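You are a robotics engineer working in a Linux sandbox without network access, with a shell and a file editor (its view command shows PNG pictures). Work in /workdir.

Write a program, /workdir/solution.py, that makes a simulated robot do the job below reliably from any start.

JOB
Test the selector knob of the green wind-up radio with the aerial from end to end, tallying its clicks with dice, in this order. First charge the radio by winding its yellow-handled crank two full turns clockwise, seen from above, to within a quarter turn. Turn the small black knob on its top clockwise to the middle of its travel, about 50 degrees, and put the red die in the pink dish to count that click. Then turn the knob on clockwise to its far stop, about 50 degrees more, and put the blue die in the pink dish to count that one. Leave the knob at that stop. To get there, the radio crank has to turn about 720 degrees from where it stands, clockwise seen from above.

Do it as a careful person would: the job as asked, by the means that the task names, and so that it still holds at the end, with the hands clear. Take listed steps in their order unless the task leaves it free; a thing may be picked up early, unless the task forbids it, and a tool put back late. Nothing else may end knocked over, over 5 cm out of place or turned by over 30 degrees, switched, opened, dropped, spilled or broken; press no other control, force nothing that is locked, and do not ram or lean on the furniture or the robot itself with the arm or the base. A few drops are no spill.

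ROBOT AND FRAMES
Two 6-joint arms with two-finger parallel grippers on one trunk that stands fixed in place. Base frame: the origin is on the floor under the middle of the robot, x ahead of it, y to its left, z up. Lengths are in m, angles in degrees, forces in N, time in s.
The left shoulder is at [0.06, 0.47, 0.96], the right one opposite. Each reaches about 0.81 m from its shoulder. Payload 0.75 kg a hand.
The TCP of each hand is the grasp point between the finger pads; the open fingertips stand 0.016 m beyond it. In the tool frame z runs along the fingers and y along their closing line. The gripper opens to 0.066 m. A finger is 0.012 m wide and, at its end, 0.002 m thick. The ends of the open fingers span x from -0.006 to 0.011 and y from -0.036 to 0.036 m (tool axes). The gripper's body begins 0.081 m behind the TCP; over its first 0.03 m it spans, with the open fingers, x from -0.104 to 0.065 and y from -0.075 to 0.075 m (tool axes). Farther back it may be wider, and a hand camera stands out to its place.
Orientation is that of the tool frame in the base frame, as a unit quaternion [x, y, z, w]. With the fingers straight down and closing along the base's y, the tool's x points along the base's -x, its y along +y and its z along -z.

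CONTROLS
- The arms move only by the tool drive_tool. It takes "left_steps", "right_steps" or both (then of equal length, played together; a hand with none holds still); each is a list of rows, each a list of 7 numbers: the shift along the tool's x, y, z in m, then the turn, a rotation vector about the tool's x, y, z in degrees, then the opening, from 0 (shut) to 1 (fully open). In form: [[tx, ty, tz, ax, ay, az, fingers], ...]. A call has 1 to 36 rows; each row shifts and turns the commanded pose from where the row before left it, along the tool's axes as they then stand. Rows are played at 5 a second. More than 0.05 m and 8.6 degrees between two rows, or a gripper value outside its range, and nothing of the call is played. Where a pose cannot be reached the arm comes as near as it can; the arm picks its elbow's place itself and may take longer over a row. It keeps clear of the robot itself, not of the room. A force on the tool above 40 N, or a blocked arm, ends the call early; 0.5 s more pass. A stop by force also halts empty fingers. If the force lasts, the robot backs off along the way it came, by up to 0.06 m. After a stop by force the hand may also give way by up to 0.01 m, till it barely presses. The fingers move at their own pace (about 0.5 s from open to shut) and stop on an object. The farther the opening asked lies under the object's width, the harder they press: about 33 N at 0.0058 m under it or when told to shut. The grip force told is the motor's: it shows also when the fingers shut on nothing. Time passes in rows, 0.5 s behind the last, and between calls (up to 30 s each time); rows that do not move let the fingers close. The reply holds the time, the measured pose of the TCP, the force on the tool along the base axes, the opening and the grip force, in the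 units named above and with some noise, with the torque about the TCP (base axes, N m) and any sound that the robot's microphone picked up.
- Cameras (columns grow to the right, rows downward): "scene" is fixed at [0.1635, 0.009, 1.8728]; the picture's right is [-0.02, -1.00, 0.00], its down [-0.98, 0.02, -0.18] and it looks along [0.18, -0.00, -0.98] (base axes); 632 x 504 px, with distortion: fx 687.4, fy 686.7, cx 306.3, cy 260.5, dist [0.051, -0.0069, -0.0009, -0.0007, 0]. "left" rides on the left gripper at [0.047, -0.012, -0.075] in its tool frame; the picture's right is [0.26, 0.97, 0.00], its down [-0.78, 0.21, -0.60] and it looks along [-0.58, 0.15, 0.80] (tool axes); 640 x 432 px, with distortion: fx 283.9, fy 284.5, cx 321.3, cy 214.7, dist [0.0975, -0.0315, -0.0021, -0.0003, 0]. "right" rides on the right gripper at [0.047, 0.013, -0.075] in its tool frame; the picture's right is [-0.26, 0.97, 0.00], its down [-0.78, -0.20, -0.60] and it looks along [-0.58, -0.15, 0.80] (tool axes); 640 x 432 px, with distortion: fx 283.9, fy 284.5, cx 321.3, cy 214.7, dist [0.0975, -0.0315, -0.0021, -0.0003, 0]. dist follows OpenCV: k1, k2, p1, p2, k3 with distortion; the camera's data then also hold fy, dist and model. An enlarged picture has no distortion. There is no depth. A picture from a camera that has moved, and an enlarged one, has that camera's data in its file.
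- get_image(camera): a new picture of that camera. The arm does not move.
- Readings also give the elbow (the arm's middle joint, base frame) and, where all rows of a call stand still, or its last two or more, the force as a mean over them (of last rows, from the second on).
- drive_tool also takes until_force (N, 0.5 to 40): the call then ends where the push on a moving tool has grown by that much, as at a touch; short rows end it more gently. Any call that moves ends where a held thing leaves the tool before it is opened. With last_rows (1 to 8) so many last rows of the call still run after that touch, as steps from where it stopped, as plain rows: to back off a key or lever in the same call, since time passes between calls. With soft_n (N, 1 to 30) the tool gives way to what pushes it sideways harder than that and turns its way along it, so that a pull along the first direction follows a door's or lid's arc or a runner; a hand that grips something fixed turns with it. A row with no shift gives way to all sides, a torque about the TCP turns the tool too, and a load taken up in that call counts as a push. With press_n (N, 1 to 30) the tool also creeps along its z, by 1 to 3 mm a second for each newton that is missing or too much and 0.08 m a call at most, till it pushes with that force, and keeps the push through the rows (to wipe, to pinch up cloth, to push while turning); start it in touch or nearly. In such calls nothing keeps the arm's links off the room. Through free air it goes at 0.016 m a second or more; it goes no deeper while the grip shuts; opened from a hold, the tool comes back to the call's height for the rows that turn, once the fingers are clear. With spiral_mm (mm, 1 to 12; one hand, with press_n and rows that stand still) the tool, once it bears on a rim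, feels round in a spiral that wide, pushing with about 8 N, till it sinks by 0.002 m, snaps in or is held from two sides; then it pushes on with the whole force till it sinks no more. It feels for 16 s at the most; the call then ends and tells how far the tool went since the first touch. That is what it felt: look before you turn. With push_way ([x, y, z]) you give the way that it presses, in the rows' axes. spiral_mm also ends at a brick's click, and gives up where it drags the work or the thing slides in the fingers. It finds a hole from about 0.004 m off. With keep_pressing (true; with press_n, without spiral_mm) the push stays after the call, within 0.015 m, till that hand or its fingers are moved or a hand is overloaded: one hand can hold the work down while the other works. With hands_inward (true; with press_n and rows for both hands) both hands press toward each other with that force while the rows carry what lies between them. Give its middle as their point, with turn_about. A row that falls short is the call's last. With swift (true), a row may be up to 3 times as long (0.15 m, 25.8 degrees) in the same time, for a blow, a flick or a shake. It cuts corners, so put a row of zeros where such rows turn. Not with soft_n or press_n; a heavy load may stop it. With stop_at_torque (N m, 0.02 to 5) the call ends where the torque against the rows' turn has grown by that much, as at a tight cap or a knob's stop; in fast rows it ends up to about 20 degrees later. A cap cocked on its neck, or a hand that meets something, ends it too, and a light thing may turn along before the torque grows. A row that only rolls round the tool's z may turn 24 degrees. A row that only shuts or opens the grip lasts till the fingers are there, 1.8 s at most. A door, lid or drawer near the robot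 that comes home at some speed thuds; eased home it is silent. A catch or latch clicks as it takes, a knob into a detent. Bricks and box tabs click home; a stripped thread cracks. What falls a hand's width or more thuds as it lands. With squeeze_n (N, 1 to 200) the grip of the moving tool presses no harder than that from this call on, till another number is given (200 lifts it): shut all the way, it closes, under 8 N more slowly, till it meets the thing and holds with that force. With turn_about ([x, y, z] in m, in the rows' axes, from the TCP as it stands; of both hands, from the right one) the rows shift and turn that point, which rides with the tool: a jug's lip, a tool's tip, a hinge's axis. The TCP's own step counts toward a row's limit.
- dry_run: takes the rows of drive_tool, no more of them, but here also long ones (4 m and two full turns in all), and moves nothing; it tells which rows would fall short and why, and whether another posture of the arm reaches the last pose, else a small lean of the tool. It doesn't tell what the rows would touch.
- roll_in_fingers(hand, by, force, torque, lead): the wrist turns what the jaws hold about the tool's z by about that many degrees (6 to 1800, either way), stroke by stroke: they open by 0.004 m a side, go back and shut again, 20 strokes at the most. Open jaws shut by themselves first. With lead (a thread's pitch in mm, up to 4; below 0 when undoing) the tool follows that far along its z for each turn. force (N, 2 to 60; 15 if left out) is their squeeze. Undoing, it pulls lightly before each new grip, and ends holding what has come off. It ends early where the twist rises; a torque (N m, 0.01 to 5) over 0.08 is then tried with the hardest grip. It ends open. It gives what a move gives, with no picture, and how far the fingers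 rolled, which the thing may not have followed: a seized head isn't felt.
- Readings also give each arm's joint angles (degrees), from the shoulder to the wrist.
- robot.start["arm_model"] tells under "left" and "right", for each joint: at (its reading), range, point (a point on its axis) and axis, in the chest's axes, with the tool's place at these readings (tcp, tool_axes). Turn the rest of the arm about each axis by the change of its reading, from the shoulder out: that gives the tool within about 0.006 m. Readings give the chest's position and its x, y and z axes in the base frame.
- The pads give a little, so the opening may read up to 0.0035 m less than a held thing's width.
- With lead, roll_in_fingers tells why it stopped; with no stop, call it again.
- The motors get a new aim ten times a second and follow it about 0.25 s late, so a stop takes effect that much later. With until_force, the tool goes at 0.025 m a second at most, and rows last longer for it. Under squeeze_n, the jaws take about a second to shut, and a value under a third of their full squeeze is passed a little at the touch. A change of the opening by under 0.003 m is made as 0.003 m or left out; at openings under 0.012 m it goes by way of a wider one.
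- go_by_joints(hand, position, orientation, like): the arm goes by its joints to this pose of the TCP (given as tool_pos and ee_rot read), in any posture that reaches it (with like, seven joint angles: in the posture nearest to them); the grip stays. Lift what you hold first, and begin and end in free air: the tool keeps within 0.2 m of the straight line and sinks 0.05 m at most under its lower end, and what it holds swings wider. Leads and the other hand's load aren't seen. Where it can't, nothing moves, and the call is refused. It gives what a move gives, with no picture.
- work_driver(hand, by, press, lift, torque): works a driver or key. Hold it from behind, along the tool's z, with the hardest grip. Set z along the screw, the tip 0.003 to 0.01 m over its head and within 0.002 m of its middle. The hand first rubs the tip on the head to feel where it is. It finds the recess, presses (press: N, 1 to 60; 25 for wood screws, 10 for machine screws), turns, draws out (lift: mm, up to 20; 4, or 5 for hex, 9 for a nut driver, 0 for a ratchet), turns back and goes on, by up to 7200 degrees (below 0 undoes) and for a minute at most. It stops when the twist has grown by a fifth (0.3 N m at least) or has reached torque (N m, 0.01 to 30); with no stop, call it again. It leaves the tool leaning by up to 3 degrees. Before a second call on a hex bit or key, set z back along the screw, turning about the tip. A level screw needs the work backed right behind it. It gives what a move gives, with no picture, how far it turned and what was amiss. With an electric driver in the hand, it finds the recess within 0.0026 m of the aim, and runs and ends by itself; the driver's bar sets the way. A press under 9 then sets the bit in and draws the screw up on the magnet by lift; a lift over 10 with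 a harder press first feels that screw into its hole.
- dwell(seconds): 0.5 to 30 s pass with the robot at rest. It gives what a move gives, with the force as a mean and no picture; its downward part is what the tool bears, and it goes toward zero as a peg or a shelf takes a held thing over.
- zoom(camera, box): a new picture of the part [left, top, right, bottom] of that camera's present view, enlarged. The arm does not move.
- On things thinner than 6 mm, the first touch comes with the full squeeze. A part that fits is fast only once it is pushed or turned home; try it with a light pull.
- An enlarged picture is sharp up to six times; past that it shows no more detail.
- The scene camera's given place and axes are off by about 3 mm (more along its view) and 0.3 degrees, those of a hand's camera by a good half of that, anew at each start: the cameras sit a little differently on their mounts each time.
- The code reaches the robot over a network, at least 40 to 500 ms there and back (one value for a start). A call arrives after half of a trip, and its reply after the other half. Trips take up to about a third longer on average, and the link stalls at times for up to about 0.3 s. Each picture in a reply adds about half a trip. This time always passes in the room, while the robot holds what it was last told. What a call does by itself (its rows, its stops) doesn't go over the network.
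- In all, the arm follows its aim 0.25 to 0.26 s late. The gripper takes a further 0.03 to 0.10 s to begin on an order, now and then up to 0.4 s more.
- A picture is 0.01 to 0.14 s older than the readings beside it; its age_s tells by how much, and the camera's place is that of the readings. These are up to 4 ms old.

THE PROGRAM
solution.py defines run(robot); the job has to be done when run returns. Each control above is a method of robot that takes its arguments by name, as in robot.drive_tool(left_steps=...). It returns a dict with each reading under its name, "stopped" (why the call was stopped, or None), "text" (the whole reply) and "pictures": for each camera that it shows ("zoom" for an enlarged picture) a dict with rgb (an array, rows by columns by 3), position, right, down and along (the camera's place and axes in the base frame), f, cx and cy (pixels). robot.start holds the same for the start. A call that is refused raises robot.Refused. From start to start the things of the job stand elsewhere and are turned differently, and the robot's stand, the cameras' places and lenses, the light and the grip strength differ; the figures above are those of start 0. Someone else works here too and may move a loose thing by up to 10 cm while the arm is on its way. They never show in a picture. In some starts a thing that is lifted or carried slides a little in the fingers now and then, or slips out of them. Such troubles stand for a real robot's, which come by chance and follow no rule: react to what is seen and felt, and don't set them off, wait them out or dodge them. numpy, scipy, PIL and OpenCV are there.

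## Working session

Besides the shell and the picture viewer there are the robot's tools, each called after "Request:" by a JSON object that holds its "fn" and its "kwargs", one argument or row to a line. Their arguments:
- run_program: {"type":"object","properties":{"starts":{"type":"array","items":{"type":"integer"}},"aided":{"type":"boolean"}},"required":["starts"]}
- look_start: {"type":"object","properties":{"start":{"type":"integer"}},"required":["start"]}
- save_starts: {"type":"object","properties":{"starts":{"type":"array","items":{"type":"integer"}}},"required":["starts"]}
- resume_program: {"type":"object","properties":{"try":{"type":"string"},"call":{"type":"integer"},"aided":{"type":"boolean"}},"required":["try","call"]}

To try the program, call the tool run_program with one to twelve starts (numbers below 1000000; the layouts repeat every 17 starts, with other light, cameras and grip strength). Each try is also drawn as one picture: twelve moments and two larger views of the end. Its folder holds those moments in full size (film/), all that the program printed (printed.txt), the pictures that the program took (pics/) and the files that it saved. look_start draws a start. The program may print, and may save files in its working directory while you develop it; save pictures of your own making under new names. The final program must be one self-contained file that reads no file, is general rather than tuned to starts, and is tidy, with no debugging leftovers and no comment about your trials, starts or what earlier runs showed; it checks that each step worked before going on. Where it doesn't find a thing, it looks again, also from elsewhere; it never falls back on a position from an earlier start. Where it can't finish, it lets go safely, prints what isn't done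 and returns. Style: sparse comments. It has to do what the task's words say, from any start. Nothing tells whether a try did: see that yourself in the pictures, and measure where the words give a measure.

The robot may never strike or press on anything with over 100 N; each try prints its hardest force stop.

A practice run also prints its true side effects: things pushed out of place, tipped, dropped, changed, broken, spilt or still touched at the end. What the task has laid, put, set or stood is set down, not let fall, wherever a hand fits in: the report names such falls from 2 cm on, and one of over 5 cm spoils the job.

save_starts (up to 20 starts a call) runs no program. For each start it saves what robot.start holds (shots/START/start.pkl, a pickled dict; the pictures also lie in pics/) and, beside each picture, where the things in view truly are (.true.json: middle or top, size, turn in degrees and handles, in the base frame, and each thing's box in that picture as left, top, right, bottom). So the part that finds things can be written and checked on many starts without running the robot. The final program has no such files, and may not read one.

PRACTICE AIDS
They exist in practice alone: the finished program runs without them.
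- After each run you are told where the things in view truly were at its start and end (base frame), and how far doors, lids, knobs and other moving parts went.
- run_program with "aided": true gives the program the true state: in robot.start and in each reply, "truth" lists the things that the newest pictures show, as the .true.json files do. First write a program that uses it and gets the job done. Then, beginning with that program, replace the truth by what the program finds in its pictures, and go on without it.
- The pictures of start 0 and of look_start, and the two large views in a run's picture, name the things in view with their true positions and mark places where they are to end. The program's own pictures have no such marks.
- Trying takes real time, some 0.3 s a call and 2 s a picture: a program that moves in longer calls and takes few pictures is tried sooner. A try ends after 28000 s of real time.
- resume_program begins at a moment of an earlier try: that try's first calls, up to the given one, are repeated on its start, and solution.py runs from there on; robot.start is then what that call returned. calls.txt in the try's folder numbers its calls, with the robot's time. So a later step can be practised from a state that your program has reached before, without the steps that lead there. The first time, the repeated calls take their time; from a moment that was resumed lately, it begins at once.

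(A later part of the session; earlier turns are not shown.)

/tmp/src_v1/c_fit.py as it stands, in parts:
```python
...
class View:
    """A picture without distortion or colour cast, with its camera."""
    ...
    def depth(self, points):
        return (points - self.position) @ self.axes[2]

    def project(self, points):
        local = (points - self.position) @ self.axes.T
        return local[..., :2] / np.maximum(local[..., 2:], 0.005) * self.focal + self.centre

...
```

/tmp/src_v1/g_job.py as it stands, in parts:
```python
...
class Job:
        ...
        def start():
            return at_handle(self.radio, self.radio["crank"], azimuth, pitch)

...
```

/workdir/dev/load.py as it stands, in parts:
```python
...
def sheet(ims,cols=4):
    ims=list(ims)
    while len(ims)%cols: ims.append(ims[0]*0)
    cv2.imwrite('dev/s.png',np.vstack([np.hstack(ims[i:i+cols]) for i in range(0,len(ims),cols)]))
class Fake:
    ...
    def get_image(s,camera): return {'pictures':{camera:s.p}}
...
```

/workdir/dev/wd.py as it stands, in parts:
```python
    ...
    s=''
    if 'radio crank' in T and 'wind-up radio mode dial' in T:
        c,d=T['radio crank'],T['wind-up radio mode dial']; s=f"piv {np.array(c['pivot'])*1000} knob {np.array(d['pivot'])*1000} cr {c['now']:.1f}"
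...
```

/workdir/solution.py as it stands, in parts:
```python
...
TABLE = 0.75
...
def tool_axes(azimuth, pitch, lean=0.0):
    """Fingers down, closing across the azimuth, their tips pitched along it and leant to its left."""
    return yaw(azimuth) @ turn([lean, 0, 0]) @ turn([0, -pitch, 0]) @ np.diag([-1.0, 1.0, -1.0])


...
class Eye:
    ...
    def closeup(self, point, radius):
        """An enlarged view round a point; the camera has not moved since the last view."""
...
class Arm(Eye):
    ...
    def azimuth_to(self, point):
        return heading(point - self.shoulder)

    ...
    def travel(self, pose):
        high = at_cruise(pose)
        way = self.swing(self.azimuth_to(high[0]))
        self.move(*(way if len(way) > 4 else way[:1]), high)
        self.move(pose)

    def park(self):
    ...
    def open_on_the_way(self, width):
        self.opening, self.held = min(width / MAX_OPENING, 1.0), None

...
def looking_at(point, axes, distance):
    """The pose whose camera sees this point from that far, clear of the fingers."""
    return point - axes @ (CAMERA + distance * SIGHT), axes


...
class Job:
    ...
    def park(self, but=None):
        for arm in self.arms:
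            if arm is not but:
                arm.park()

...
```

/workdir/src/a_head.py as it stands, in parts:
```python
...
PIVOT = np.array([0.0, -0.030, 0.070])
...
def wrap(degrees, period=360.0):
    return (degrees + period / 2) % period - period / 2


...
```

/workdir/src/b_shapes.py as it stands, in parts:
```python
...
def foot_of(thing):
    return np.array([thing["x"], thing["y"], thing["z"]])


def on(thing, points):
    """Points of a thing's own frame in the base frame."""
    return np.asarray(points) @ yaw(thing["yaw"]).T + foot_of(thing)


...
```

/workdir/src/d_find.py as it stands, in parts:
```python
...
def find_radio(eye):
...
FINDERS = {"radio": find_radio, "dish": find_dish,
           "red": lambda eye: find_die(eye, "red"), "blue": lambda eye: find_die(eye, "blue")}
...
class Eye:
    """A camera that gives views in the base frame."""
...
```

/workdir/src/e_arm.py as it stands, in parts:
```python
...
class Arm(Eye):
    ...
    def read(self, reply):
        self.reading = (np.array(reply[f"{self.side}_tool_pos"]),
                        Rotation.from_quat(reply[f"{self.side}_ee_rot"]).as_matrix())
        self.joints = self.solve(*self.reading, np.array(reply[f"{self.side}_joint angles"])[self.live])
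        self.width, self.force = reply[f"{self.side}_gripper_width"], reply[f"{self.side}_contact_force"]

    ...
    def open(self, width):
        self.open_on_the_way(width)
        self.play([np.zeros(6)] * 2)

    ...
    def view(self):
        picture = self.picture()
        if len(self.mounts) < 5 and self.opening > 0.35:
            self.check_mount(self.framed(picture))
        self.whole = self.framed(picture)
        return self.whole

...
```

```bash
cd /workdir && cat > dev/tfind.py <<'EOF'
exec(open('dev/load.py').read())
from multiprocessing import Pool
which=sys.argv[1].split(',') if len(sys.argv)>1 else ['radio','dish','red','blue']
starts=[int(a) for a in sys.argv[2:]] or sorted((int(d.split('/')[1]) for d in glob.glob('shots/*')),key=lambda s:(s%17,s))
def one(st):
    cv2.setNumThreads(1)
    d=pickle.load(open(f'shots/{st}/start.pkl','rb')); T=json.load(open(f'shots/{st}/pics/000_scene.true.json'))['things']
    F=Fake(d['pictures']['scene']); eye=Eye(F,'scene'); eye.view(); t0=time.time()
    g=lambda n:[t for t in T if t['name']==n]
    out=f'{st%17:2d} {st:4d}'
    I=lambda v:' '.join(f'{x:3.0f}' for x in v)
    if 'radio' in which:
        r=find_radio(eye)
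        out+=' radio '+('NONE'.ljust(22) if r is None else f"{I((on(r,PIVOT)-g('radio crank')[0]['pivot'])*1000)} {r['yaw']:3.0f} {r['crank']:3.0f} {r['knob']:2.0f}")
    for nm,ts in [('dish',g('sweet dish')),('red',g('number die')[:1]),('blue',g('number die')[-1:])]:
        if nm not in which: continue
        th=FINDERS[nm](eye)
        if not ts: out+=f' {nm} hidden {th is not None}'; continue
        t=ts[0]
        out+=f' |{nm} '+('NONE'.ljust(11) if th is None else f"{I(((foot_of(th)-[*t['centre'][:2],.75])*1000)[:2])} {wrap(th['yaw']-t['yaw'],90):3.0f}")
    return out+f' {F.n} {time.time()-t0:.1f}'
with Pool(2) as p:
    for o in p.imap(one,starts): print(o)
EOF
OMP_NUM_THREADS=1 OPENBLAS_NUM_THREADS=1 python3 dev/tfind.py
```

```text
 0    0 radio NONE                   |dish  -0   2  -0 |red  -0   2  -0 |blue  -0   3  43 9 0.9
 0   17 radio NONE                   |dish  -7  -2   1 |red  -7  -3  -8 |blue  -6  -3  -4 9 1.2
 0   34 radio NONE                   |dish   0  -2   1 |red   1  -2   1 |blue NONE        9 1.3
 0   51 radio NONE                   |dish  -2   1   0 |red  -2   3  -2 |blue  -2   2  -4 9 1.3
 0   68 radio   1   5  -1  -0 -89 52 |dish   2   8   1 |red NONE        |blue NONE        7 1.0
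 1    1 radio NONE                   |dish  -1   7  -0 |red  -1   6  -0 |blue  -1   6   1 4 1.0
 1   18 radio   7  -3  -0  -0 -88 35 |dish   7  -3   0 |red   3  -3   5 |blue   3  -1   4 7 0.5
 1   35 radio NONE                   |dish  -9  -3  -0 |red NONE        |blue  96 -640  36 9 1.0
 1   52 radio  -0   2  -5  -0 -90 52 |dish  -0   1  -0 |red   0   2   0 |blue NONE        7 1.1
 1   69 radio  -4  -1  -5  -0 -89 49 |dish  -4  -1  -0 |red  -4  -2   2 |blue  -3  -2   9 7 1.2
 2    2 radio NONE                   |dish NONE        |red  -6 -17  -1 |blue NONE        4 0.4
 2   19 radio NONE                   |dish  16  -2  -2 |red   9  -1  -4 |blue   8   1  -1 5 0.5
 2   36 radio NONE                   |dish   1  -3   0 |red   1   1  -3 |blue   0  -1  -2 3 0.4
 2   53 radio  -6   1  -3   0 -89 50 |dish  -6   2   1 |red  -7   1   3 |blue  -8   1   9 5 1.1
 2   70 radio NONE                   |dish   0  -8   1 |red   1  -7   1 |blue NONE        6 0.5
 3    3 radio  -4  -2  -2  -0 -89 53 |dish  -4  -2  -0 |red  -4  -2  -3 |blue  -4  -3   5 7 1.2
 3   20 radio NONE                   |dish   0   2  -1 |red NONE        |blue  -1   0   5 8 1.2
 3   37 radio  -2  -3  -4   0 -90 52 |dish  -3  -2  -0 |red NONE        |blue 270  40  33 8 0.9
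 3   54 radio   2   3  -1  -0 -89 52 |dish   2   6   0 |red NONE        |blue   2   5   3 7 1.0
 3   71 radio NONE                   |dish   3   2   0 |red NONE        |blue NONE        7 1.1
 4    4 radio NONE                   |dish -10  -2  -0 |red -11  -2  -2 |blue NONE        7 1.1
 4   21 radio  -1  -2  -5  -0 -90 51 |dish  -1  -2  -1 |red  -0  -2   3 |blue  -0  -2  -7 6 1.1
 4   38 radio NONE                   |dish   7  -5  -0 |red   7  -4  -5 |blue   6  -5   9 7 1.0
 4   55 radio NONE                   |dish  -4   0  -2 |red  -4  -1  -0 |blue NONE        7 1.1
 4   72 radio NONE                   |dish  -1   3  -1 |red  -1   2  -6 |blue  -1   3   3 6 1.1
 5    5 radio  -7  -2   2  -0 -90 53 |dish  -6  -1  -0 |red  -6   0   3 |blue  -8  -1   2 5 0.7
 5   22 radio  -3  -3  -1  -0 -89 54 |dish  -3  -3  -0 |red  -4  -4  12 |blue  -4  -3  -2 7 1.2
 5   39 radio   2  -3   1  -0 -89 52 |dish   2  -2   0 |red   2  -2  -0 |blue   2  -2   3 8 1.2
 5   56 radio   2   5  -3  -0 -91 52 |dish   1   5  -0 |red   2   4   2 |blue   2   4   2 5 1.0
 5   73 radio NONE                   |dish   5   1   0 |red   4   1   1 |blue   4  -1   2 5 0.4
 6    6 radio NONE                   |dish  -2  -7  -0 |red  -1  -4  -1 |blue  -3  -6  -2 4 0.4
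 6   23 radio NONE                   |dish  -0  -7   0 |red  -2  -2  -5 |blue  -5  -6 -11 4 0.4
 6   40 radio NONE                   |dish   2 -16   0 |red   2 -12  -0 |blue   2 -15  -6 5 0.8
 6   57 radio  -1  -8   4  -0 -89 50 |dish  -2 -10  -0 |red  -3  -6  -2 |blue  -4  -9  -4 7 0.6
 6   74 radio NONE                   |dish NONE        |red  -1  -1  -1 |blue  -1  -3 -13 5 0.5
 7    7 radio NONE                   |dish  -3   3  -0 |red  -4   3  -4 |blue  -3   2   5 9 0.8
 7   24 radio   4   0  -6  -0 -90 49 |dish   3   1  -0 |red   3   0  -3 |blue   3   1   3 5 0.6
 7   41 radio NONE                   |dish  -1   3  -0 |red NONE        |blue  -4   3  -9 5 1.0
 7   58 radio NONE                   |dish   6  -2  -0 |red   5  -2   2 |blue   7  -2   6 4 0.9
 7   75 radio NONE                   |dish  -3  -1  -0 |red NONE        |blue  -3  -2   5 10 1.3
 8    8 radio NONE                   |dish  -1  -6  -0 |red  -1  -5   5 |blue  -1  -5   0 9 0.7
 8   25 radio  -1  -1  -4  -0 -89 50 |dish  -2  -2  -0 |red  -2  -2  -6 |blue  -2  -2  -0 5 0.9
 8   42 radio   4  -4  -1  -0 -90 53 |dish   5  -2  -0 |red   4  -2  -2 |blue   4  -3  -4 5 0.9
 8   59 radio NONE                   |dish   3   4   0 |red NONE        |blue NONE        7 0.5
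 8   76 radio NONE                   |dish   5  10  -0 |red   5   9   5 |blue   5  11   1 9 0.7
 9    9 radio NONE                   |dish  -5  -3  -0 |red  -6  -3  -2 |blue  -5  -2   6 11 0.8
 9   26 radio   1   1  -6  -0 -89 52 |dish   0  -0   0 |red   0  -1   3 |blue NONE        8 1.1
 9   43 radio  -1  -8  -0  -0 -90 50 |dish  -5  -9  -0 |red   0  -7  -1 |blue  -1  -8   0 5 0.4
 9   60 radio   1  -6  -0   0 -90 52 |dish  -1  -6  -0 |red  -2  -6  -2 |blue   0  -7   1 6 1.1
10   10 radio  -2   3  -5  -0 -90 53 |dish  -1   1  -0 |red NONE        |blue  -1   2  -4 10 1.3
10   27 radio   0   2  -4  -0 -90 50 |dish   2   2  -0 |red   3   3  -3 |blue   2   3   1 9 1.2
10   44 radio NONE                   |dish NONE        |red  -0   8   2 |blue  -2   8   0 9 1.0
10   61 radio  -0   6  -3  -0 -90 55 |dish  -1   5   0 |red NONE        |blue  -0   5   3 8 1.2
11   11 radio NONE                   |dish   4  -3  -1 |red   3  -3   3 |blue   3  -3   2 5 0.7
11   28 radio NONE                   |dish NONE        |red NONE        |blue   3  -1   5 8 1.2
11   45 radio  -4   4  -1  -0 -89 50 |dish  -3   5  -0 |red  -4   5   5 |blue  -4   5   1 6 0.8
11   62 radio  -0  -4  -1  -0 -88 48 |dish  -1  -2  -0 |red NONE        |blue  -2  -4  -4 8 0.8
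12   12 radio   1  -1  -2  -0 -89 51 |dish   0   1  -1 |red  -0   2  -2 |blue   0   1   1 7 0.6
12   29 radio  -5  -6  -4   0 -90 50 |dish  -7  -8  -0 |red  -6  -8  -4 |blue  -5  -7   1 5 0.4
12   46 radio  -6  -4  -6  -0 -90 52 |dish  -7  -5  -1 |red  -7  -5  -6 |blue  -6  -5   0 7 1.0
12   63 radio   2 -14  -2  -0 -90 51 |dish   1 -11  -0 |red NONE        |blue   1 -12  -1 7 0.7
13   13 radio  -3  -2  -2   0 -90 52 |dish  -3  -1   0 |red  -4  -2  -2 |blue  -3  -3  -7 4 0.9
13   30 radio NONE                   |dish  -0  -1  -0 |red   0  -2   2 |blue  -0  -2  -2 5 1.0
13   47 radio NONE                   |dish   1  -1   0 |red   1  -1  -3 |blue   1  -1   4 5 1.0
13   64 radio   1  -4  -2  -1 -89 50 |dish   2  -4  -0 |red   1  -3  -3 |blue NONE        7 0.6
14   14 radio NONE                   |dish   7  -3  -1 |red   7  -3  -2 |blue   7  -3  -5 8 0.6
14   31 radio NONE                   |dish  -3  -2   0 |red  -2  -3  -5 |blue  -2  -3   2 5 0.8
14   48 radio   0  -0  -7  -0 -90 52 |dish  -0   0   0 |red  -0  -1   0 |blue NONE        5 1.0
14   65 radio   2   2  -1  -0 -90 53 |dish   3   3  -0 |red   3   3  -2 |blue   3   3  -2 6 1.0
15   15 radio NONE                   |dish   5   4  -0 |red   5   5  -1 |blue   4   4  -3 5 1.0
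15   32 radio NONE                   |dish  -7  -7   0 |red  -7  -9  -5 |blue  -7  -9   7 5 0.9
15   49 radio  -1  -2  -3  -0 -90 52 |dish  -1  -2  -0 |red  -1  -1  -1 |blue  -1  -1   5 5 0.9
15   66 radio NONE                   |dish  -3  -1  -0 |red  -4  -1  -2 |blue  -4   0   5 5 0.5
16   16 radio   3   0  -5  -0 -90 49 |dish NONE        |red NONE        |blue NONE        7 0.6
16   33 radio NONE                   |dish NONE        |red NONE        |blue  -2   1   5 5 1.1
16   50 radio NONE                   |dish  -2  -3   0 |red  -0  -4  -0 |blue  -0  -4 -13 4 1.0
16   67 radio   4  -4  -3   0 -90 53 |dish   3  -3   0 |red   3  -3   1 |blue   4  -4  -1 7 0.6
```

```bash
cd /workdir && cat > dev/crop.py <<'EOF'
exec(open('dev/load.py').read())
name=sys.argv[1]; k=int(sys.argv[2])
ims=[]
for st in sorted((int(d.split('/')[1]) for d in glob.glob('shots/*')),key=lambda s:(s%17,s)):
    d=pickle.load(open(f'shots/{st}/start.pkl','rb')); T=json.load(open(f'shots/{st}/pics/000_scene.true.json'))['things']
    v=View(d['pictures']['scene']); t=[t for t in T if t['name']==name]
    if not t: continue
    c=np.array(t[k]['centre']); r=max(t[k]['size'])*.65
    if name=='wind-up radio': c[2]=.81
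    p=v.project(c); h=v.focal[0]*r/v.depth(c)
    M=np.array([[64/h,0,64-p[0]*64/h],[0,64/h,64-p[1]*64/h]])
    im=cv2.warpAffine(v.rgb.clip(0,255).astype(np.uint8)[:,:,::-1],M,(128,128),flags=cv2.INTER_CUBIC).copy()
    cv2.putText(im,str(st),(2,12),0,.45,(0,0,255),1); ims.append(im)
sheet(ims,12)
EOF
python3 dev/crop.py 'wind-up radio' 0
```

```text
(no output)
```

View /workdir/dev/s.png

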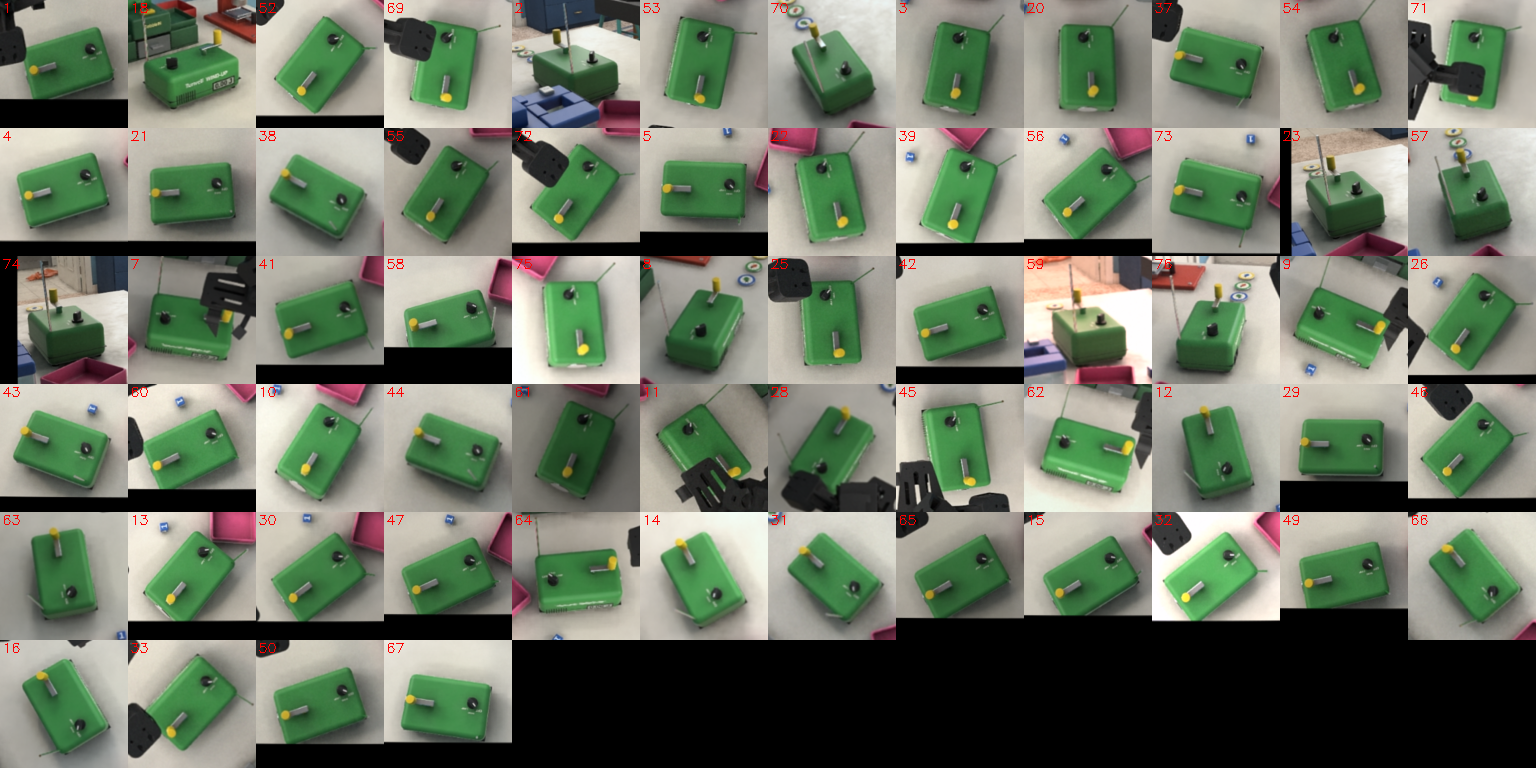

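```bash
cd /workdir && python3 - <<'EOF'
import json,glob,pickle,numpy as np
np.set_printoptions(precision=2,suppress=True)
seen={}
zs=set()
for st in range(77):
    T=[]
    for c in ('scene','left','right'): T+=json.load(open(f'shots/{st}/pics/000_{c}.true.json'))['things']
    d=pickle.load(open(f'shots/{st}/start.pkl','rb')); p=d['pictures']['scene']
    for t in T:
        if t['name'] in('sweet dish','number die'): zs.add(t['foot_top_z'][0])
    el=np.degrees(np.arcsin(-p['along'][2]))
    if el<65: print(st,st%17,np.array(p['position']),round(el),end=' | ')
    g=lambda n:sorted({tuple(t['centre'][:2]) for t in T if t['name']==n})
    seen.setdefault(st%17,[]).append((g('sweet dish'),g('number die')))
print(); print(zs)
for k,v in seen.items(): print(k,v[0],v[1])
print([t['name'] for t in json.load(open(f'shots/0/pics/000_scene.true.json'))['things']])
EOF
```

```text
2 2 [0.9  0.55 1.08] 16 | 6 6 [0.67 0.68 1.24] 28 | 8 8 [0.2  0.55 1.44] 36 | 10 10 [ 0.55 -0.41  1.86] 64 | 18 1 [-0.34  0.46  1.27] 24 | 19 2 [-0.32  0.43  1.17] 18 | 23 6 [0.76 0.68 1.14] 19 | 34 0 [ 0.38 -0.51  1.89] 61 | 36 2 [0.78 0.62 1.12] 20 | 40 6 [0.43 0.72 1.27] 31 | 51 0 [ 0.57 -0.47  1.88] 61 | 57 6 [0.61 0.66 1.37] 37 | 58 7 [ 0.76 -0.13  1.49] 50 | 59 8 [0.81 0.96 1.16] 14 | 70 2 [0.7  0.55 1.44] 43 | 74 6 [0.77 0.72 1.06] 13 | 76 8 [0.3  0.69 1.3 ] 29 | 
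{0.75}
0 ([(0.535, 0.149)], [(0.341, 0.103), (0.35, 0.189)]) ([(0.535, 0.149)], [(0.341, 0.103), (0.35, 0.189)])
1 ([(0.543, 0.182)], [(0.274, 0.188), (0.381, 0.248)]) ([(0.543, 0.182)], [(0.274, 0.188), (0.381, 0.248)])
2 ([(0.576, 0.103)], [(0.315, 0.103), (0.426, 0.041)]) ([(0.576, 0.103)], [(0.315, 0.103), (0.426, 0.041)])
3 ([(0.491, 0.173)], [(0.283, 0.188), (0.366, 0.085)]) ([(0.491, 0.173)], [(0.283, 0.188), (0.366, 0.085)])
4 ([(0.49, 0.107)], [(0.292, 0.059), (0.337, 0.103)]) ([(0.49, 0.107)], [(0.292, 0.059), (0.337, 0.103)])
5 ([(0.509, 0.064)], [(0.393, 0.134), (0.425, -0.06)]) ([(0.509, 0.064)], [(0.393, 0.134), (0.425, -0.06)])
6 ([(0.579, 0.1)], [(0.341, 0.155), (0.418, 0.292)]) ([(0.579, 0.1)], [(0.341, 0.155), (0.418, 0.292)])
7 ([(0.434, 0.069)], [(0.243, 0.03), (0.398, 0.168)]) ([(0.434, 0.069)], [(0.243, 0.03), (0.398, 0.168)])
8 ([(0.536, 0.113)], [(0.433, 0.117), (0.434, 0.08)]) ([(0.536, 0.113)], [(0.433, 0.117), (0.434, 0.08)])
9 ([(0.399, 0.031)], [(0.396, -0.129), (0.41, 0.139)]) ([(0.399, 0.031)], [(0.396, -0.129), (0.41, 0.139)])
10 ([(0.462, 0.082)], [(0.349, -0.023), (0.405, 0.255)]) ([(0.462, 0.082)], [(0.349, -0.023), (0.405, 0.255)])
11 ([(0.452, 0.075)], [(0.245, -0.008), (0.299, 0.178)]) ([(0.452, 0.075)], [(0.245, -0.008), (0.299, 0.178)])
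12 ([(0.451, 0.14)], [(0.359, 0.178), (0.407, 0.046)]) ([(0.451, 0.14)], [(0.359, 0.178), (0.407, 0.046)])
13 ([(0.49, 0.068)], [(0.325, 0.044), (0.384, -0.046)]) ([(0.49, 0.068)], [(0.325, 0.044), (0.384, -0.046)])
14 ([(0.524, 0.049)], [(0.414, 0.11), (0.434, 0.171)]) ([(0.524, 0.049)], [(0.414, 0.11), (0.434, 0.171)])
15 ([(0.511, 0.1)], [(0.336, 0.057), (0.391, 0.125)]) ([(0.511, 0.1)], [(0.336, 0.057), (0.391, 0.125)])
16 ([(0.421, 0.151)], [(0.241, 0.036), (0.329, 0.069)]) ([(0.421, 0.151)], [(0.241, 0.036), (0.329, 0.069)])
['radio crank', 'wind-up radio mode dial', 'number die', 'sweet dish', 'number die', 'tag printer print button', 'plastic drawer tag', 'tag printer u button', 'tag printer t button', 'tag printer s button', 'plastic drawer tag', 'tag printer clear button', 'tag printer r button', 'tag printer k button', 'tag printer g button', 'tag printer o button']
```

```bash
cd /workdir && cat > dev/collect.py <<'EOF'
def run(robot):
    job = Job(robot); job.park()
    r = robot.get_image(camera='scene'); job.scene.whole = View(r['pictures']['scene'])
    T = r['truth']
    for t in T:
        c = np.array(t['centre'])
        if t['name'] == 'wind-up radio mode dial': job.scene.closeup(c + (0.012, -0.052, -0.02), 0.14)
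        if t['name'] == 'sweet dish': job.scene.closeup(c, 0.11)
        if t['name'] == 'number die': job.scene.closeup(c, 0.04)
    if not HAND: return
    for x, y in [(0.50, -0.10), (0.33, -0.1), (0.50, 0.12), (0.33, 0.12)]:
        arm, point = job.left if y > 0 else job.right, np.array([x, y, TABLE + 0.01])
        job.park(but=arm)
        arm.open_on_the_way(0.0)
        arm.travel(looking_at(point, tool_axes(arm.azimuth_to(point), 18), 0.38))
        r = robot.get_image(camera=arm.side); arm.whole = View(r['pictures'][arm.side])
        for t in r['truth']:
            c = np.array(t['centre'])
            if t['name'] == 'wind-up radio mode dial' and x > .4: arm.closeup(c + (0.012, -0.052, -0.02), 0.14)
            if t['name'] == 'number die' and y > 0: arm.closeup(c, 0.04)
EOF
(cat src/*.py dev/collect.py; echo "HAND=True"; cat dev/wrap.py) > solution.py; python3 -c "import solution"
```

```text
(no output)
```

Request:
{"fn": "run_program", "kwargs": {
  "starts": [2,19,36,74,59,1,35,28,62,75,61,16],
  "aided": true
}}

```text
start 2: the program ran to its end; ended at 47 s after 28 calls; force stops 0; side effects: none; picture: runs/020_start2/film.png
truly, at the start (base frame, m): radio crank middle [0.55, -0.155, 0.843], turned to 0.0 degrees (shut 0.0, open 360.0); wind-up radio mode dial middle [0.538, -0.048, 0.829], turned to 0.0 degrees (shut 0.0, open 100.0); number die middle [0.426, 0.041, 0.759], turned -17.0 degrees; sweet dish middle [0.576, 0.103, 0.765], turned 131.0 degrees; number die middle [0.315, 0.103, 0.759], turned -88.0 degrees; tag printer print button middle [0.574, 0.252, 0.788], slid to -0.0 (shut 0.0, open 0.003); plastic drawer tag middle [0.52, 0.29, 0.753], turned -90.0 degrees; wind-up radio middle [0.55, -0.1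, 0.85], turned -90.0 degrees
truly, at the end (base frame, m): radio crank middle [0.55, -0.155, 0.843], turned to 0.0 degrees (shut 0.0, open 360.0); wind-up radio mode dial middle [0.538, -0.048, 0.829], turned to 0.0 degrees (shut 0.0, open 100.0); number die middle [0.426, 0.041, 0.759], turned -17.0 degrees; sweet dish middle [0.576, 0.103, 0.765], turned 131.0 degrees; number die middle [0.315, 0.103, 0.759], turned -88.0 degrees; plastic drawer tag middle [0.52, 0.29, 0.753], turned -90.0 degrees; tag printer print button middle [0.574, 0.252, 0.788], slid to -0.0 (shut 0.0, open 0.003); plastic drawer tag middle [0.52, 0.37, 0.753], turned -90.0 degrees; tag printer clear button middle [0.574, 0.368, 0.788], slid to -0.0 (shut 0.0, open 0.003); tag printer u button middle [0.602, 0.238, 0.788], slid to -0.0 (shut 0.0, open 0.003); tag printer t button middle [0.602, 0.267, 0.788], slid to -0.0 (shut 0.0, open 0.003); tag printer s button middle [0.602, 0.296, 0.788], slid to -0.0 (shut 0.0, open 0.003); tag printer r button middle [0.602, 0.325, 0.788], slid to -0.0 (shut 0.0, open 0.003)
truly, parts that move: radio crank turns from 0 (shut) to 360 (open) degrees: 0 at the start, 0 to 0 on the way, 0 at the end; wind-up radio mode dial turns from 0 (shut) to 100 (open) degrees: 0 at the start, 0 to 0 on the way, 0 at the end; tag printer print button slides from 0 (shut) to 3 (open) mm: -0 at the start, -0 to -0 on the way, -0 at the end; battery tester test button slides from 0 (shut) to 3 (open) mm: -0 at the start, -0 to -0 on the way, -0 at the end; tag printer clear button slides from 0 (shut) to 3 (open) mm: -0 at the start, -0 to -0 on the way, -0 at the end; tag printer m button slides from 0 (shut) to 3 (open) mm: -0 at the start, -0 to -0 on the way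, -0 at the end; counting coin bank zero button slides from 0 (shut) to 3 (open) mm: -0 at the start, -0 to -0 on the way, -0 at the end; badge press lever turns from 0 (shut) to 60 (open) degrees: -0 at the start, -0 to -0 on the way, -0 at the end

start 19: the program ran to its end; ended at 56 s after 28 calls; force stops 0; side effects: none; picture: runs/020_start19/film.png
truly, at the start (base frame, m): radio crank middle [0.55, -0.155, 0.843], turned to 0.0 degrees (shut 0.0, open 360.0); wind-up radio mode dial middle [0.538, -0.048, 0.829], turned to 0.0 degrees (shut 0.0, open 100.0); number die middle [0.426, 0.041, 0.759], turned -17.0 degrees; sweet dish middle [0.576, 0.103, 0.765], turned 131.0 degrees; number die middle [0.315, 0.103, 0.759], turned -88.0 degrees
truly, at the end (base frame, m): radio crank middle [0.55, -0.155, 0.843], turned to 0.0 degrees (shut 0.0, open 360.0); wind-up radio mode dial middle [0.538, -0.048, 0.829], turned to 0.0 degrees (shut 0.0, open 100.0); number die middle [0.426, 0.041, 0.759], turned -17.0 degrees; sweet dish middle [0.576, 0.103, 0.765], turned 131.0 degrees; number die middle [0.315, 0.103, 0.759], turned -88.0 degrees; plastic drawer tag middle [0.52, 0.29, 0.753], turned -90.0 degrees; tag printer print button middle [0.574, 0.252, 0.788], slid to -0.0 (shut 0.0, open 0.003); plastic drawer tag middle [0.52, 0.37, 0.753], turned -90.0 degrees; tag printer clear button middle [0.574, 0.368, 0.788], slid to -0.0 (shut 0.0, open 0.003); tag printer u button middle [0.602, 0.238, 0.788], slid to -0.0 (shut 0.0, open 0.003); tag printer t button middle [0.602, 0.267, 0.788], slid to -0.0 (shut 0.0, open 0.003); tag printer s button middle [0.602, 0.296, 0.788], slid to -0.0 (shut 0.0, open 0.003);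 tag printer r button middle [0.602, 0.325, 0.788], slid to -0.0 (shut 0.0, open 0.003); tag printer o button middle [0.602, 0.354, 0.788], slid to -0.0 (shut 0.0, open 0.003)
truly, parts that move: radio crank turns from 0 (shut) to 360 (open) degrees: 0 at the start, 0 to 0 on the way, 0 at the end; wind-up radio mode dial turns from 0 (shut) to 100 (open) degrees: 0 at the start, 0 to 0 on the way, 0 at the end; battery tester test button slides from 0 (shut) to 3 (open) mm: -0 at the start, -0 to -0 on the way, -0 at the end; tag printer clear button slides from 0 (shut) to 3 (open) mm: -0 at the start, -0 to -0 on the way, -0 at the end; tag printer m button slides from 0 (shut) to 3 (open) mm: -0 at the start, -0 to -0 on the way, -0 at the end; badge press lever turns from 0 (shut) to 60 (open) degrees: -0 at the start, -0 to -0 on the way, -0 at the end; tag printer print button slides from 0 (shut) to 3 (open) mm: -0 at the start, -0 to -0 on the way, -0 at the end; tag printer u button slides from 0 (shut) to 3 (open) mm: -0 at the start, -0 to -0 on the way, -0 at the end

start 36: the program ran to its end; ended at 50 s after 29 calls; force stops 0; side effects: none; picture: runs/020_start36/film.png
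truly, at the start (base frame, m): radio crank middle [0.55, -0.155, 0.843], turned to 0.0 degrees (shut 0.0, open 360.0); wind-up radio mode dial middle [0.538, -0.048, 0.829], turned to 0.0 degrees (shut 0.0, open 100.0); number die middle [0.426, 0.041, 0.759], turned -17.0 degrees; sweet dish middle [0.576, 0.103, 0.765], turned 131.0 degrees; number die middle [0.315, 0.103, 0.759], turned -88.0 degrees; badge blank middle [0.535, -0.44, 0.753], turned -19.0 degrees
truly, at the end (base frame, m): radio crank middle [0.55, -0.155, 0.843], turned to 0.0 degrees (shut 0.0, open 360.0); wind-up radio mode dial middle [0.538, -0.048, 0.829], turned to 0.0 degrees (shut 0.0, open 100.0); number die middle [0.426, 0.041, 0.759], turned -17.0 degrees; sweet dish middle [0.576, 0.103, 0.765], turned 131.0 degrees; number die middle [0.315, 0.103, 0.759], turned -88.0 degrees; plastic drawer tag middle [0.52, 0.29, 0.753], turned -90.0 degrees; tag printer print button middle [0.574, 0.252, 0.788], slid to -0.0 (shut 0.0, open 0.003); plastic drawer tag middle [0.52, 0.37, 0.753], turned -90.0 degrees; tag printer clear button middle [0.574, 0.368, 0.788], slid to -0.0 (shut 0.0, open 0.003); tag printer u button middle [0.602, 0.238, 0.788], slid to -0.0 (shut 0.0, open 0.003); tag printer t button middle [0.602, 0.267, 0.788], slid to -0.0 (shut 0.0, open 0.003); tag printer s button middle [0.602, 0.296, 0.788], slid to -0.0 (shut 0.0, open 0.003); tag printer r button middle [0.602, 0.325, 0.788], slid to -0.0 (shut 0.0, open 0.003); tag printer o button middle [0.602, 0.354, 0.788], slid to -0.0 (shut 0.0, open 0.003)
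truly, parts that move: radio crank turns from 0 (shut) to 360 (open) degrees: 0 at the start, 0 to 0 on the way, 0 at the end; wind-up radio mode dial turns from 0 (shut) to 100 (open) degrees: 0 at the start, 0 to 0 on the way, 0 at the end; battery tester test button slides from 0 (shut) to 3 (open) mm: -0 at the start, -0 to -0 on the way, -0 at the end; tag printer clear button slides from 0 (shut) to 3 (open) mm: -0 at the start, -0 to -0 on the way, -0 at the end; tag printer m button slides from 0 (shut) to 3 (open) mm: -0 at the start, -0 to -0 on the way, -0 at the end; counting coin bank zero button slides from 0 (shut) to 3 (open) mm: -0 at the start, -0 to -0 on the way, -0 at the end; badge press lever turns from 0 (shut) to 60 (open) degrees: -0 at the start, -0 to -0 on the way, -0 at the end; tag printer print button slides from 0 (shut) to 3 (open) mm: -0 at the start, -0 to -0 on the way, -0 at the end

start 74: the program ran to its end; ended at 51 s after 29 calls; force stops 0; side effects: none; picture: runs/020_start74/film.png
truly, at the start (base frame, m): radio crank middle [0.55, -0.155, 0.843], turned to 0.0 degrees (shut 0.0, open 360.0); wind-up radio mode dial middle [0.538, -0.048, 0.829], turned to 0.0 degrees (shut 0.0, open 100.0); number die middle [0.418, 0.292, 0.759], turned 89.0 degrees; sweet dish middle [0.579, 0.1, 0.765], turned -156.0 degrees; number die middle [0.341, 0.155, 0.759], turned 93.0 degrees; wind-up radio middle [0.55, -0.1, 0.85], turned -90.0 degrees; badge blank middle [0.535, -0.32, 0.753], turned 22.0 degrees; tag printer print button middle [0.574, 0.252, 0.788], slid to -0.0 (shut 0.0, open 0.003); plastic drawer tag middle [0.52, 0.29, 0.753], turned -90.0 degrees; tag printer u button middle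 [0.602, 0.238, 0.788], slid to -0.0 (shut 0.0, open 0.003); tag printer t button middle [0.602, 0.267, 0.788], slid to -0.0 (shut 0.0, open 0.003); tag printer s button middle [0.602, 0.296, 0.788], slid to -0.0 (shut 0.0, open 0.003); tag printer clear button middle [0.574, 0.368, 0.788], slid to -0.0 (shut 0.0, open 0.003); plastic drawer tag middle [0.52, 0.37, 0.753], turned -90.0 degrees; tag printer r button middle [0.602, 0.325, 0.788], slid to -0.0 (shut 0.0, open 0.003); tag printer k button middle [0.628, 0.238, 0.788], slid to -0.0 (shut 0.0, open 0.003)
truly, at the end (base frame, m): radio crank middle [0.55, -0.155, 0.843], turned to 0.0 degrees (shut 0.0, open 360.0); wind-up radio mode dial middle [0.538, -0.048, 0.829], turned to 0.0 degrees (shut 0.0, open 100.0); number die middle [0.418, 0.292, 0.759], turned 89.0 degrees; sweet dish middle [0.579, 0.1, 0.765], turned -156.0 degrees; number die middle [0.341, 0.155, 0.759], turned 93.0 degrees; plastic drawer tag middle [0.52, 0.29, 0.753], turned -90.0 degrees; tag printer print button middle [0.574, 0.252, 0.788], slid to -0.0 (shut 0.0, open 0.003); plastic drawer tag middle [0.52, 0.37, 0.753], turned -90.0 degrees; tag printer clear button middle [0.574, 0.368, 0.788], slid to -0.0 (shut 0.0, open 0.003); tag printer u button middle [0.602, 0.238, 0.788], slid to -0.0 (shut 0.0, open 0.003); tag printer t button middle [0.602, 0.267, 0.788], slid to -0.0 (shut 0.0, open 0.003); tag printer s button middle [0.602, 0.296, 0.788], slid to -0.0 (shut 0.0, open 0.003); tag printer r button middle [0.602, 0.325, 0.788], slid to -0.0 (shut 0.0, open 0.003); tag printer o button middle [0.602, 0.354, 0.788], slid to -0.0 (shut 0.0, open 0.003); tag printer k button middle [0.628, 0.238, 0.788], slid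 to -0.0 (shut 0.0, open 0.003)
truly, parts that move: radio crank turns from 0 (shut) to 360 (open) degrees: 0 at the start, 0 to 0 on the way, 0 at the end; wind-up radio mode dial turns from 0 (shut) to 100 (open) degrees: 0 at the start, 0 to 0 on the way, 0 at the end; tag printer print button slides from 0 (shut) to 3 (open) mm: -0 at the start, -0 to -0 on the way, -0 at the end; tag printer u button slides from 0 (shut) to 3 (open) mm: -0 at the start, -0 to -0 on the way, -0 at the end; tag printer t button slides from 0 (shut) to 3 (open) mm: -0 at the start, -0 to -0 on the way, -0 at the end; tag printer s button slides from 0 (shut) to 3 (open) mm: -0 at the start, -0 to -0 on the way, -0 at the end; tag printer clear button slides from 0 (shut) to 3 (open) mm: -0 at the start, -0 to -0 on the way, -0 at the end; tag printer r button slides from 0 (shut) to 3 (open) mm: -0 at the start, -0 to -0 on the way, -0 at the end

start 59: the program ran to its end; ended at 51 s after 29 calls; force stops 0; side effects: none; picture: runs/020_start59/film.png
truly, at the start (base frame, m): radio crank middle [0.5, -0.155, 0.843], turned to 0.0 degrees (shut 0.0, open 360.0); wind-up radio mode dial middle [0.488, -0.048, 0.829], turned to 0.0 degrees (shut 0.0, open 100.0); number die middle [0.433, 0.117, 0.759], turned 94.0 degrees; sweet dish middle [0.536, 0.113, 0.765], turned -19.0 degrees; number die middle [0.434, 0.08, 0.759], turned 86.0 degrees; badge blank middle [0.485, -0.44, 0.753], turned -19.0 degrees; tag printer print button middle [0.524, 0.252, 0.788], slid to -0.0 (shut 0.0, open 0.003); plastic drawer tag middle [0.47, 0.29, 0.753], turned -90.0 degrees; tag printer u button middle [0.552, 0.238, 0.788], slid to -0.0 (shut 0.0, open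 0.003); wind-up radio middle [0.5, -0.1, 0.85], turned -90.0 degrees; tag printer t button middle [0.552, 0.267, 0.788], slid to -0.0 (shut 0.0, open 0.003); counting coin bank zero button middle [0.645, 0.083, 0.851], slid to -0.0 (shut 0.0, open 0.003); tag printer k button middle [0.578, 0.238, 0.788], slid to -0.0 (shut 0.0, open 0.003); tag printer s button middle [0.552, 0.296, 0.788], slid to -0.0 (shut 0.0, open 0.003); badge blank middle [0.485, -0.38, 0.753], turned -34.0 degrees; tag printer g button middle [0.578, 0.267, 0.788], slid to -0.0 (shut 0.0, open 0.003)
truly, at the end (base frame, m): radio crank middle [0.5, -0.155, 0.843], turned to 0.0 degrees (shut 0.0, open 360.0); wind-up radio mode dial middle [0.488, -0.048, 0.829], turned to 0.0 degrees (shut 0.0, open 100.0); number die middle [0.433, 0.117, 0.759], turned 94.0 degrees; sweet dish middle [0.536, 0.113, 0.765], turned -19.0 degrees; number die middle [0.434, 0.08, 0.759], turned 86.0 degrees; plastic drawer tag middle [0.47, 0.29, 0.753], turned -90.0 degrees; tag printer print button middle [0.524, 0.252, 0.788], slid to -0.0 (shut 0.0, open 0.003); plastic drawer tag middle [0.47, 0.37, 0.753], turned -90.0 degrees; tag printer clear button middle [0.524, 0.368, 0.788], slid to -0.0 (shut 0.0, open 0.003); tag printer u button middle [0.552, 0.238, 0.788], slid to -0.0 (shut 0.0, open 0.003); tag printer t button middle [0.552, 0.267, 0.788], slid to -0.0 (shut 0.0, open 0.003); tag printer s button middle [0.552, 0.296, 0.788], slid to -0.0 (shut 0.0, open 0.003); tag printer r button middle [0.552, 0.325, 0.788], slid to -0.0 (shut 0.0, open 0.003); tag printer o button middle [0.552, 0.354, 0.788], slid to -0.0 (shut 0.0, open 0.003); tag printer k button middle [0.578, 0.238, 0.788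], slid to -0.0 (shut 0.0, open 0.003); tag printer g button middle [0.578, 0.267, 0.788], slid to -0.0 (shut 0.0, open 0.003)
truly, parts that move: radio crank turns from 0 (shut) to 360 (open) degrees: 0 at the start, 0 to 0 on the way, 0 at the end; wind-up radio mode dial turns from 0 (shut) to 100 (open) degrees: 0 at the start, 0 to 0 on the way, 0 at the end; tag printer print button slides from 0 (shut) to 3 (open) mm: -0 at the start, -0 to -0 on the way, -0 at the end; tag printer u button slides from 0 (shut) to 3 (open) mm: -0 at the start, -0 to -0 on the way, -0 at the end; tag printer t button slides from 0 (shut) to 3 (open) mm: -0 at the start, -0 to -0 on the way, -0 at the end; counting coin bank zero button slides from 0 (shut) to 3 (open) mm: -0 at the start, -0 to -0 on the way, -0 at the end; tag printer k button slides from 0 (shut) to 3 (open) mm: -0 at the start, -0 to -0 on the way, -0 at the end; tag printer s button slides from 0 (shut) to 3 (open) mm: -0 at the start, -0 to -0 on the way, -0 at the end

start 1: the program ran to its end; ended at 53 s after 29 calls; force stops 0; side effects: none; picture: runs/020_start1/film.png
truly, at the start (base frame, m): radio crank middle [0.5, -0.105, 0.843], turned to 0.0 degrees (shut 0.0, open 360.0); wind-up radio mode dial middle [0.488, 0.002, 0.829], turned to 0.0 degrees (shut 0.0, open 100.0); number die middle [0.274, 0.188, 0.759], turned 80.0 degrees; sweet dish middle [0.543, 0.182, 0.765], turned -2.0 degrees; number die middle [0.381, 0.248, 0.759], turned -178.0 degrees; wind-up radio middle [0.5, -0.05, 0.85], turned -90.0 degrees; badge blank middle [0.485, -0.27, 0.753], turned 22.0 degrees; badge blank middle [0.485, -0.33, 0.753], turned -34.0 degrees; card shuffler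 run button middle [0.717, -0.07, 0.853], slid to -0.0 (shut 0.0, open 0.003); tag printer print button middle [0.524, 0.302, 0.788], slid to -0.0 (shut 0.0, open 0.003); badge blank middle [0.485, -0.39, 0.753], turned -19.0 degrees; tag printer u button middle [0.552, 0.288, 0.788], slid to -0.0 (shut 0.0, open 0.003); plastic drawer tag middle [0.47, 0.34, 0.753], turned -90.0 degrees; tag printer t button middle [0.552, 0.317, 0.788], slid to -0.0 (shut 0.0, open 0.003); counting coin bank zero button middle [0.645, 0.133, 0.851], slid to -0.0 (shut 0.0, open 0.003); tag printer s button middle [0.552, 0.346, 0.788], slid to -0.0 (shut 0.0, open 0.003)
truly, at the end (base frame, m): radio crank middle [0.5, -0.105, 0.843], turned to 0.0 degrees (shut 0.0, open 360.0); wind-up radio mode dial middle [0.488, 0.002, 0.829], turned to 0.0 degrees (shut 0.0, open 100.0); number die middle [0.274, 0.188, 0.759], turned 80.0 degrees; sweet dish middle [0.543, 0.182, 0.765], turned -2.0 degrees; number die middle [0.381, 0.248, 0.759], turned -178.0 degrees; plastic drawer tag middle [0.47, 0.34, 0.753], turned -90.0 degrees; tag printer print button middle [0.524, 0.302, 0.788], slid to -0.0 (shut 0.0, open 0.003); tag printer u button middle [0.552, 0.288, 0.788], slid to -0.0 (shut 0.0, open 0.003); tag printer t button middle [0.552, 0.317, 0.788], slid to -0.0 (shut 0.0, open 0.003); plastic drawer tag middle [0.47, 0.42, 0.753], turned -90.0 degrees; tag printer s button middle [0.552, 0.346, 0.788], slid to -0.0 (shut 0.0, open 0.003); tag printer clear button middle [0.524, 0.418, 0.788], slid to -0.0 (shut 0.0, open 0.003); tag printer r button middle [0.552, 0.375, 0.788], slid to -0.0 (shut 0.0, open 0.003); tag printer k button middle [0.578, 0.288, 0.788], slid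 to -0.0 (shut 0.0, open 0.003); tag printer g button middle [0.578, 0.317, 0.788], slid to -0.0 (shut 0.0, open 0.003); tag printer o button middle [0.552, 0.404, 0.788], slid to -0.0 (shut 0.0, open 0.003)
truly, parts that move: radio crank turns from 0 (shut) to 360 (open) degrees: 0 at the start, 0 to 0 on the way, 0 at the end; wind-up radio mode dial turns from 0 (shut) to 100 (open) degrees: 0 at the start, 0 to 0 on the way, 0 at the end; card shuffler run button slides from 0 (shut) to 3 (open) mm: -0 at the start, -0 to -0 on the way, -0 at the end; tag printer print button slides from 0 (shut) to 3 (open) mm: -0 at the start, -0 to -0 on the way, -0 at the end; tag printer u button slides from 0 (shut) to 3 (open) mm: -0 at the start, -0 to -0 on the way, -0 at the end; tag printer t button slides from 0 (shut) to 3 (open) mm: -0 at the start, -0 to -0 on the way, -0 at the end; counting coin bank zero button slides from 0 (shut) to 3 (open) mm: -0 at the start, -0 to -0 on the way, -0 at the end; tag printer s button slides from 0 (shut) to 3 (open) mm: -0 at the start, -0 to -0 on the way, -0 at the end

start 35: the program ran to its end; ended at 54 s after 28 calls; force stops 0; side effects: none; picture: runs/020_start35/film.png
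truly, at the start (base frame, m): radio crank middle [0.5, -0.105, 0.843], turned to 0.0 degrees (shut 0.0, open 360.0); wind-up radio mode dial middle [0.488, 0.002, 0.829], turned to 0.0 degrees (shut 0.0, open 100.0); number die middle [0.274, 0.188, 0.759], turned 80.0 degrees; sweet dish middle [0.543, 0.182, 0.765], turned -2.0 degrees; number die middle [0.381, 0.248, 0.759], turned -178.0 degrees; tag printer print button middle [0.524, 0.302, 0.788], slid to -0.0 (shut 0.0, open 0.003); tag printer u button middle [0.552, 0.288, 0.788], slid to -0.0 (shut 0.0, open 0.003); tag printer t button middle [0.552, 0.317, 0.788], slid to -0.0 (shut 0.0, open 0.003); plastic drawer tag middle [0.47, 0.34, 0.753], turned -90.0 degrees; tag printer s button middle [0.552, 0.346, 0.788], slid to -0.0 (shut 0.0, open 0.003); tag printer k button middle [0.578, 0.288, 0.788], slid to -0.0 (shut 0.0, open 0.003); tag printer g button middle [0.578, 0.317, 0.788], slid to -0.0 (shut 0.0, open 0.003); tag printer r button middle [0.552, 0.375, 0.788], slid to -0.0 (shut 0.0, open 0.003); tag printer clear button middle [0.524, 0.418, 0.788], slid to -0.0 (shut 0.0, open 0.003); tag printer e button middle [0.578, 0.346, 0.788], slid to -0.0 (shut 0.0, open 0.003); tag printer o button middle [0.552, 0.404, 0.788], slid to -0.0 (shut 0.0, open 0.003)
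truly, at the end (base frame, m): radio crank middle [0.5, -0.105, 0.843], turned to 0.0 degrees (shut 0.0, open 360.0); wind-up radio mode dial middle [0.488, 0.002, 0.829], turned to 0.0 degrees (shut 0.0, open 100.0); number die middle [0.274, 0.188, 0.759], turned 80.0 degrees; sweet dish middle [0.543, 0.182, 0.765], turned -2.0 degrees; number die middle [0.381, 0.248, 0.759], turned -178.0 degrees; plastic drawer tag middle [0.47, 0.34, 0.753], turned -90.0 degrees; tag printer print button middle [0.524, 0.302, 0.788], slid to -0.0 (shut 0.0, open 0.003); tag printer u button middle [0.552, 0.288, 0.788], slid to -0.0 (shut 0.0, open 0.003); tag printer t button middle [0.552, 0.317, 0.788], slid to -0.0 (shut 0.0, open 0.003); plastic drawer tag middle [0.47, 0.42, 0.753], turned -90.0 degrees; tag printer s button middle [0.552, 0.346, 0.788], slid to -0.0 (shut 0.0, open 0.003); tag printer clear button middle [0.524, 0.418, 0.788], slid to -0.0 (shut 0.0, open 0.003); tag printer r button middle [0.552, 0.375, 0.788], slid to -0.0 (shut 0.0, open 0.003); tag printer k button middle [0.578, 0.288, 0.788], slid to -0.0 (shut 0.0, open 0.003); tag printer g button middle [0.578, 0.317, 0.788], slid to -0.0 (shut 0.0, open 0.003); tag printer o button middle [0.552, 0.404, 0.788], slid to -0.0 (shut 0.0, open 0.003)
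truly, parts that move: radio crank turns from 0 (shut) to 360 (open) degrees: 0 at the start, 0 to 0 on the way, 0 at the end; wind-up radio mode dial turns from 0 (shut) to 100 (open) degrees: 0 at the start, 0 to 0 on the way, 0 at the end; tag printer print button slides from 0 (shut) to 3 (open) mm: -0 at the start, -0 to -0 on the way, -0 at the end; tag printer u button slides from 0 (shut) to 3 (open) mm: -0 at the start, -0 to -0 on the way, -0 at the end; tag printer t button slides from 0 (shut) to 3 (open) mm: -0 at the start, -0 to -0 on the way, -0 at the end; tag printer s button slides from 0 (shut) to 3 (open) mm: -0 at the start, -0 to -0 on the way, -0 at the end; tag printer k button slides from 0 (shut) to 3 (open) mm: -0 at the start, -0 to -0 on the way, -0 at the end; tag printer g button slides from 0 (shut) to 3 (open) mm: -0 at the start, -0 to -0 on the way, -0 at the end

start 28: the program ran to its end; ended at 55 s after 30 calls; force stops 0; side effects: none; picture: runs/020_start28/film.png
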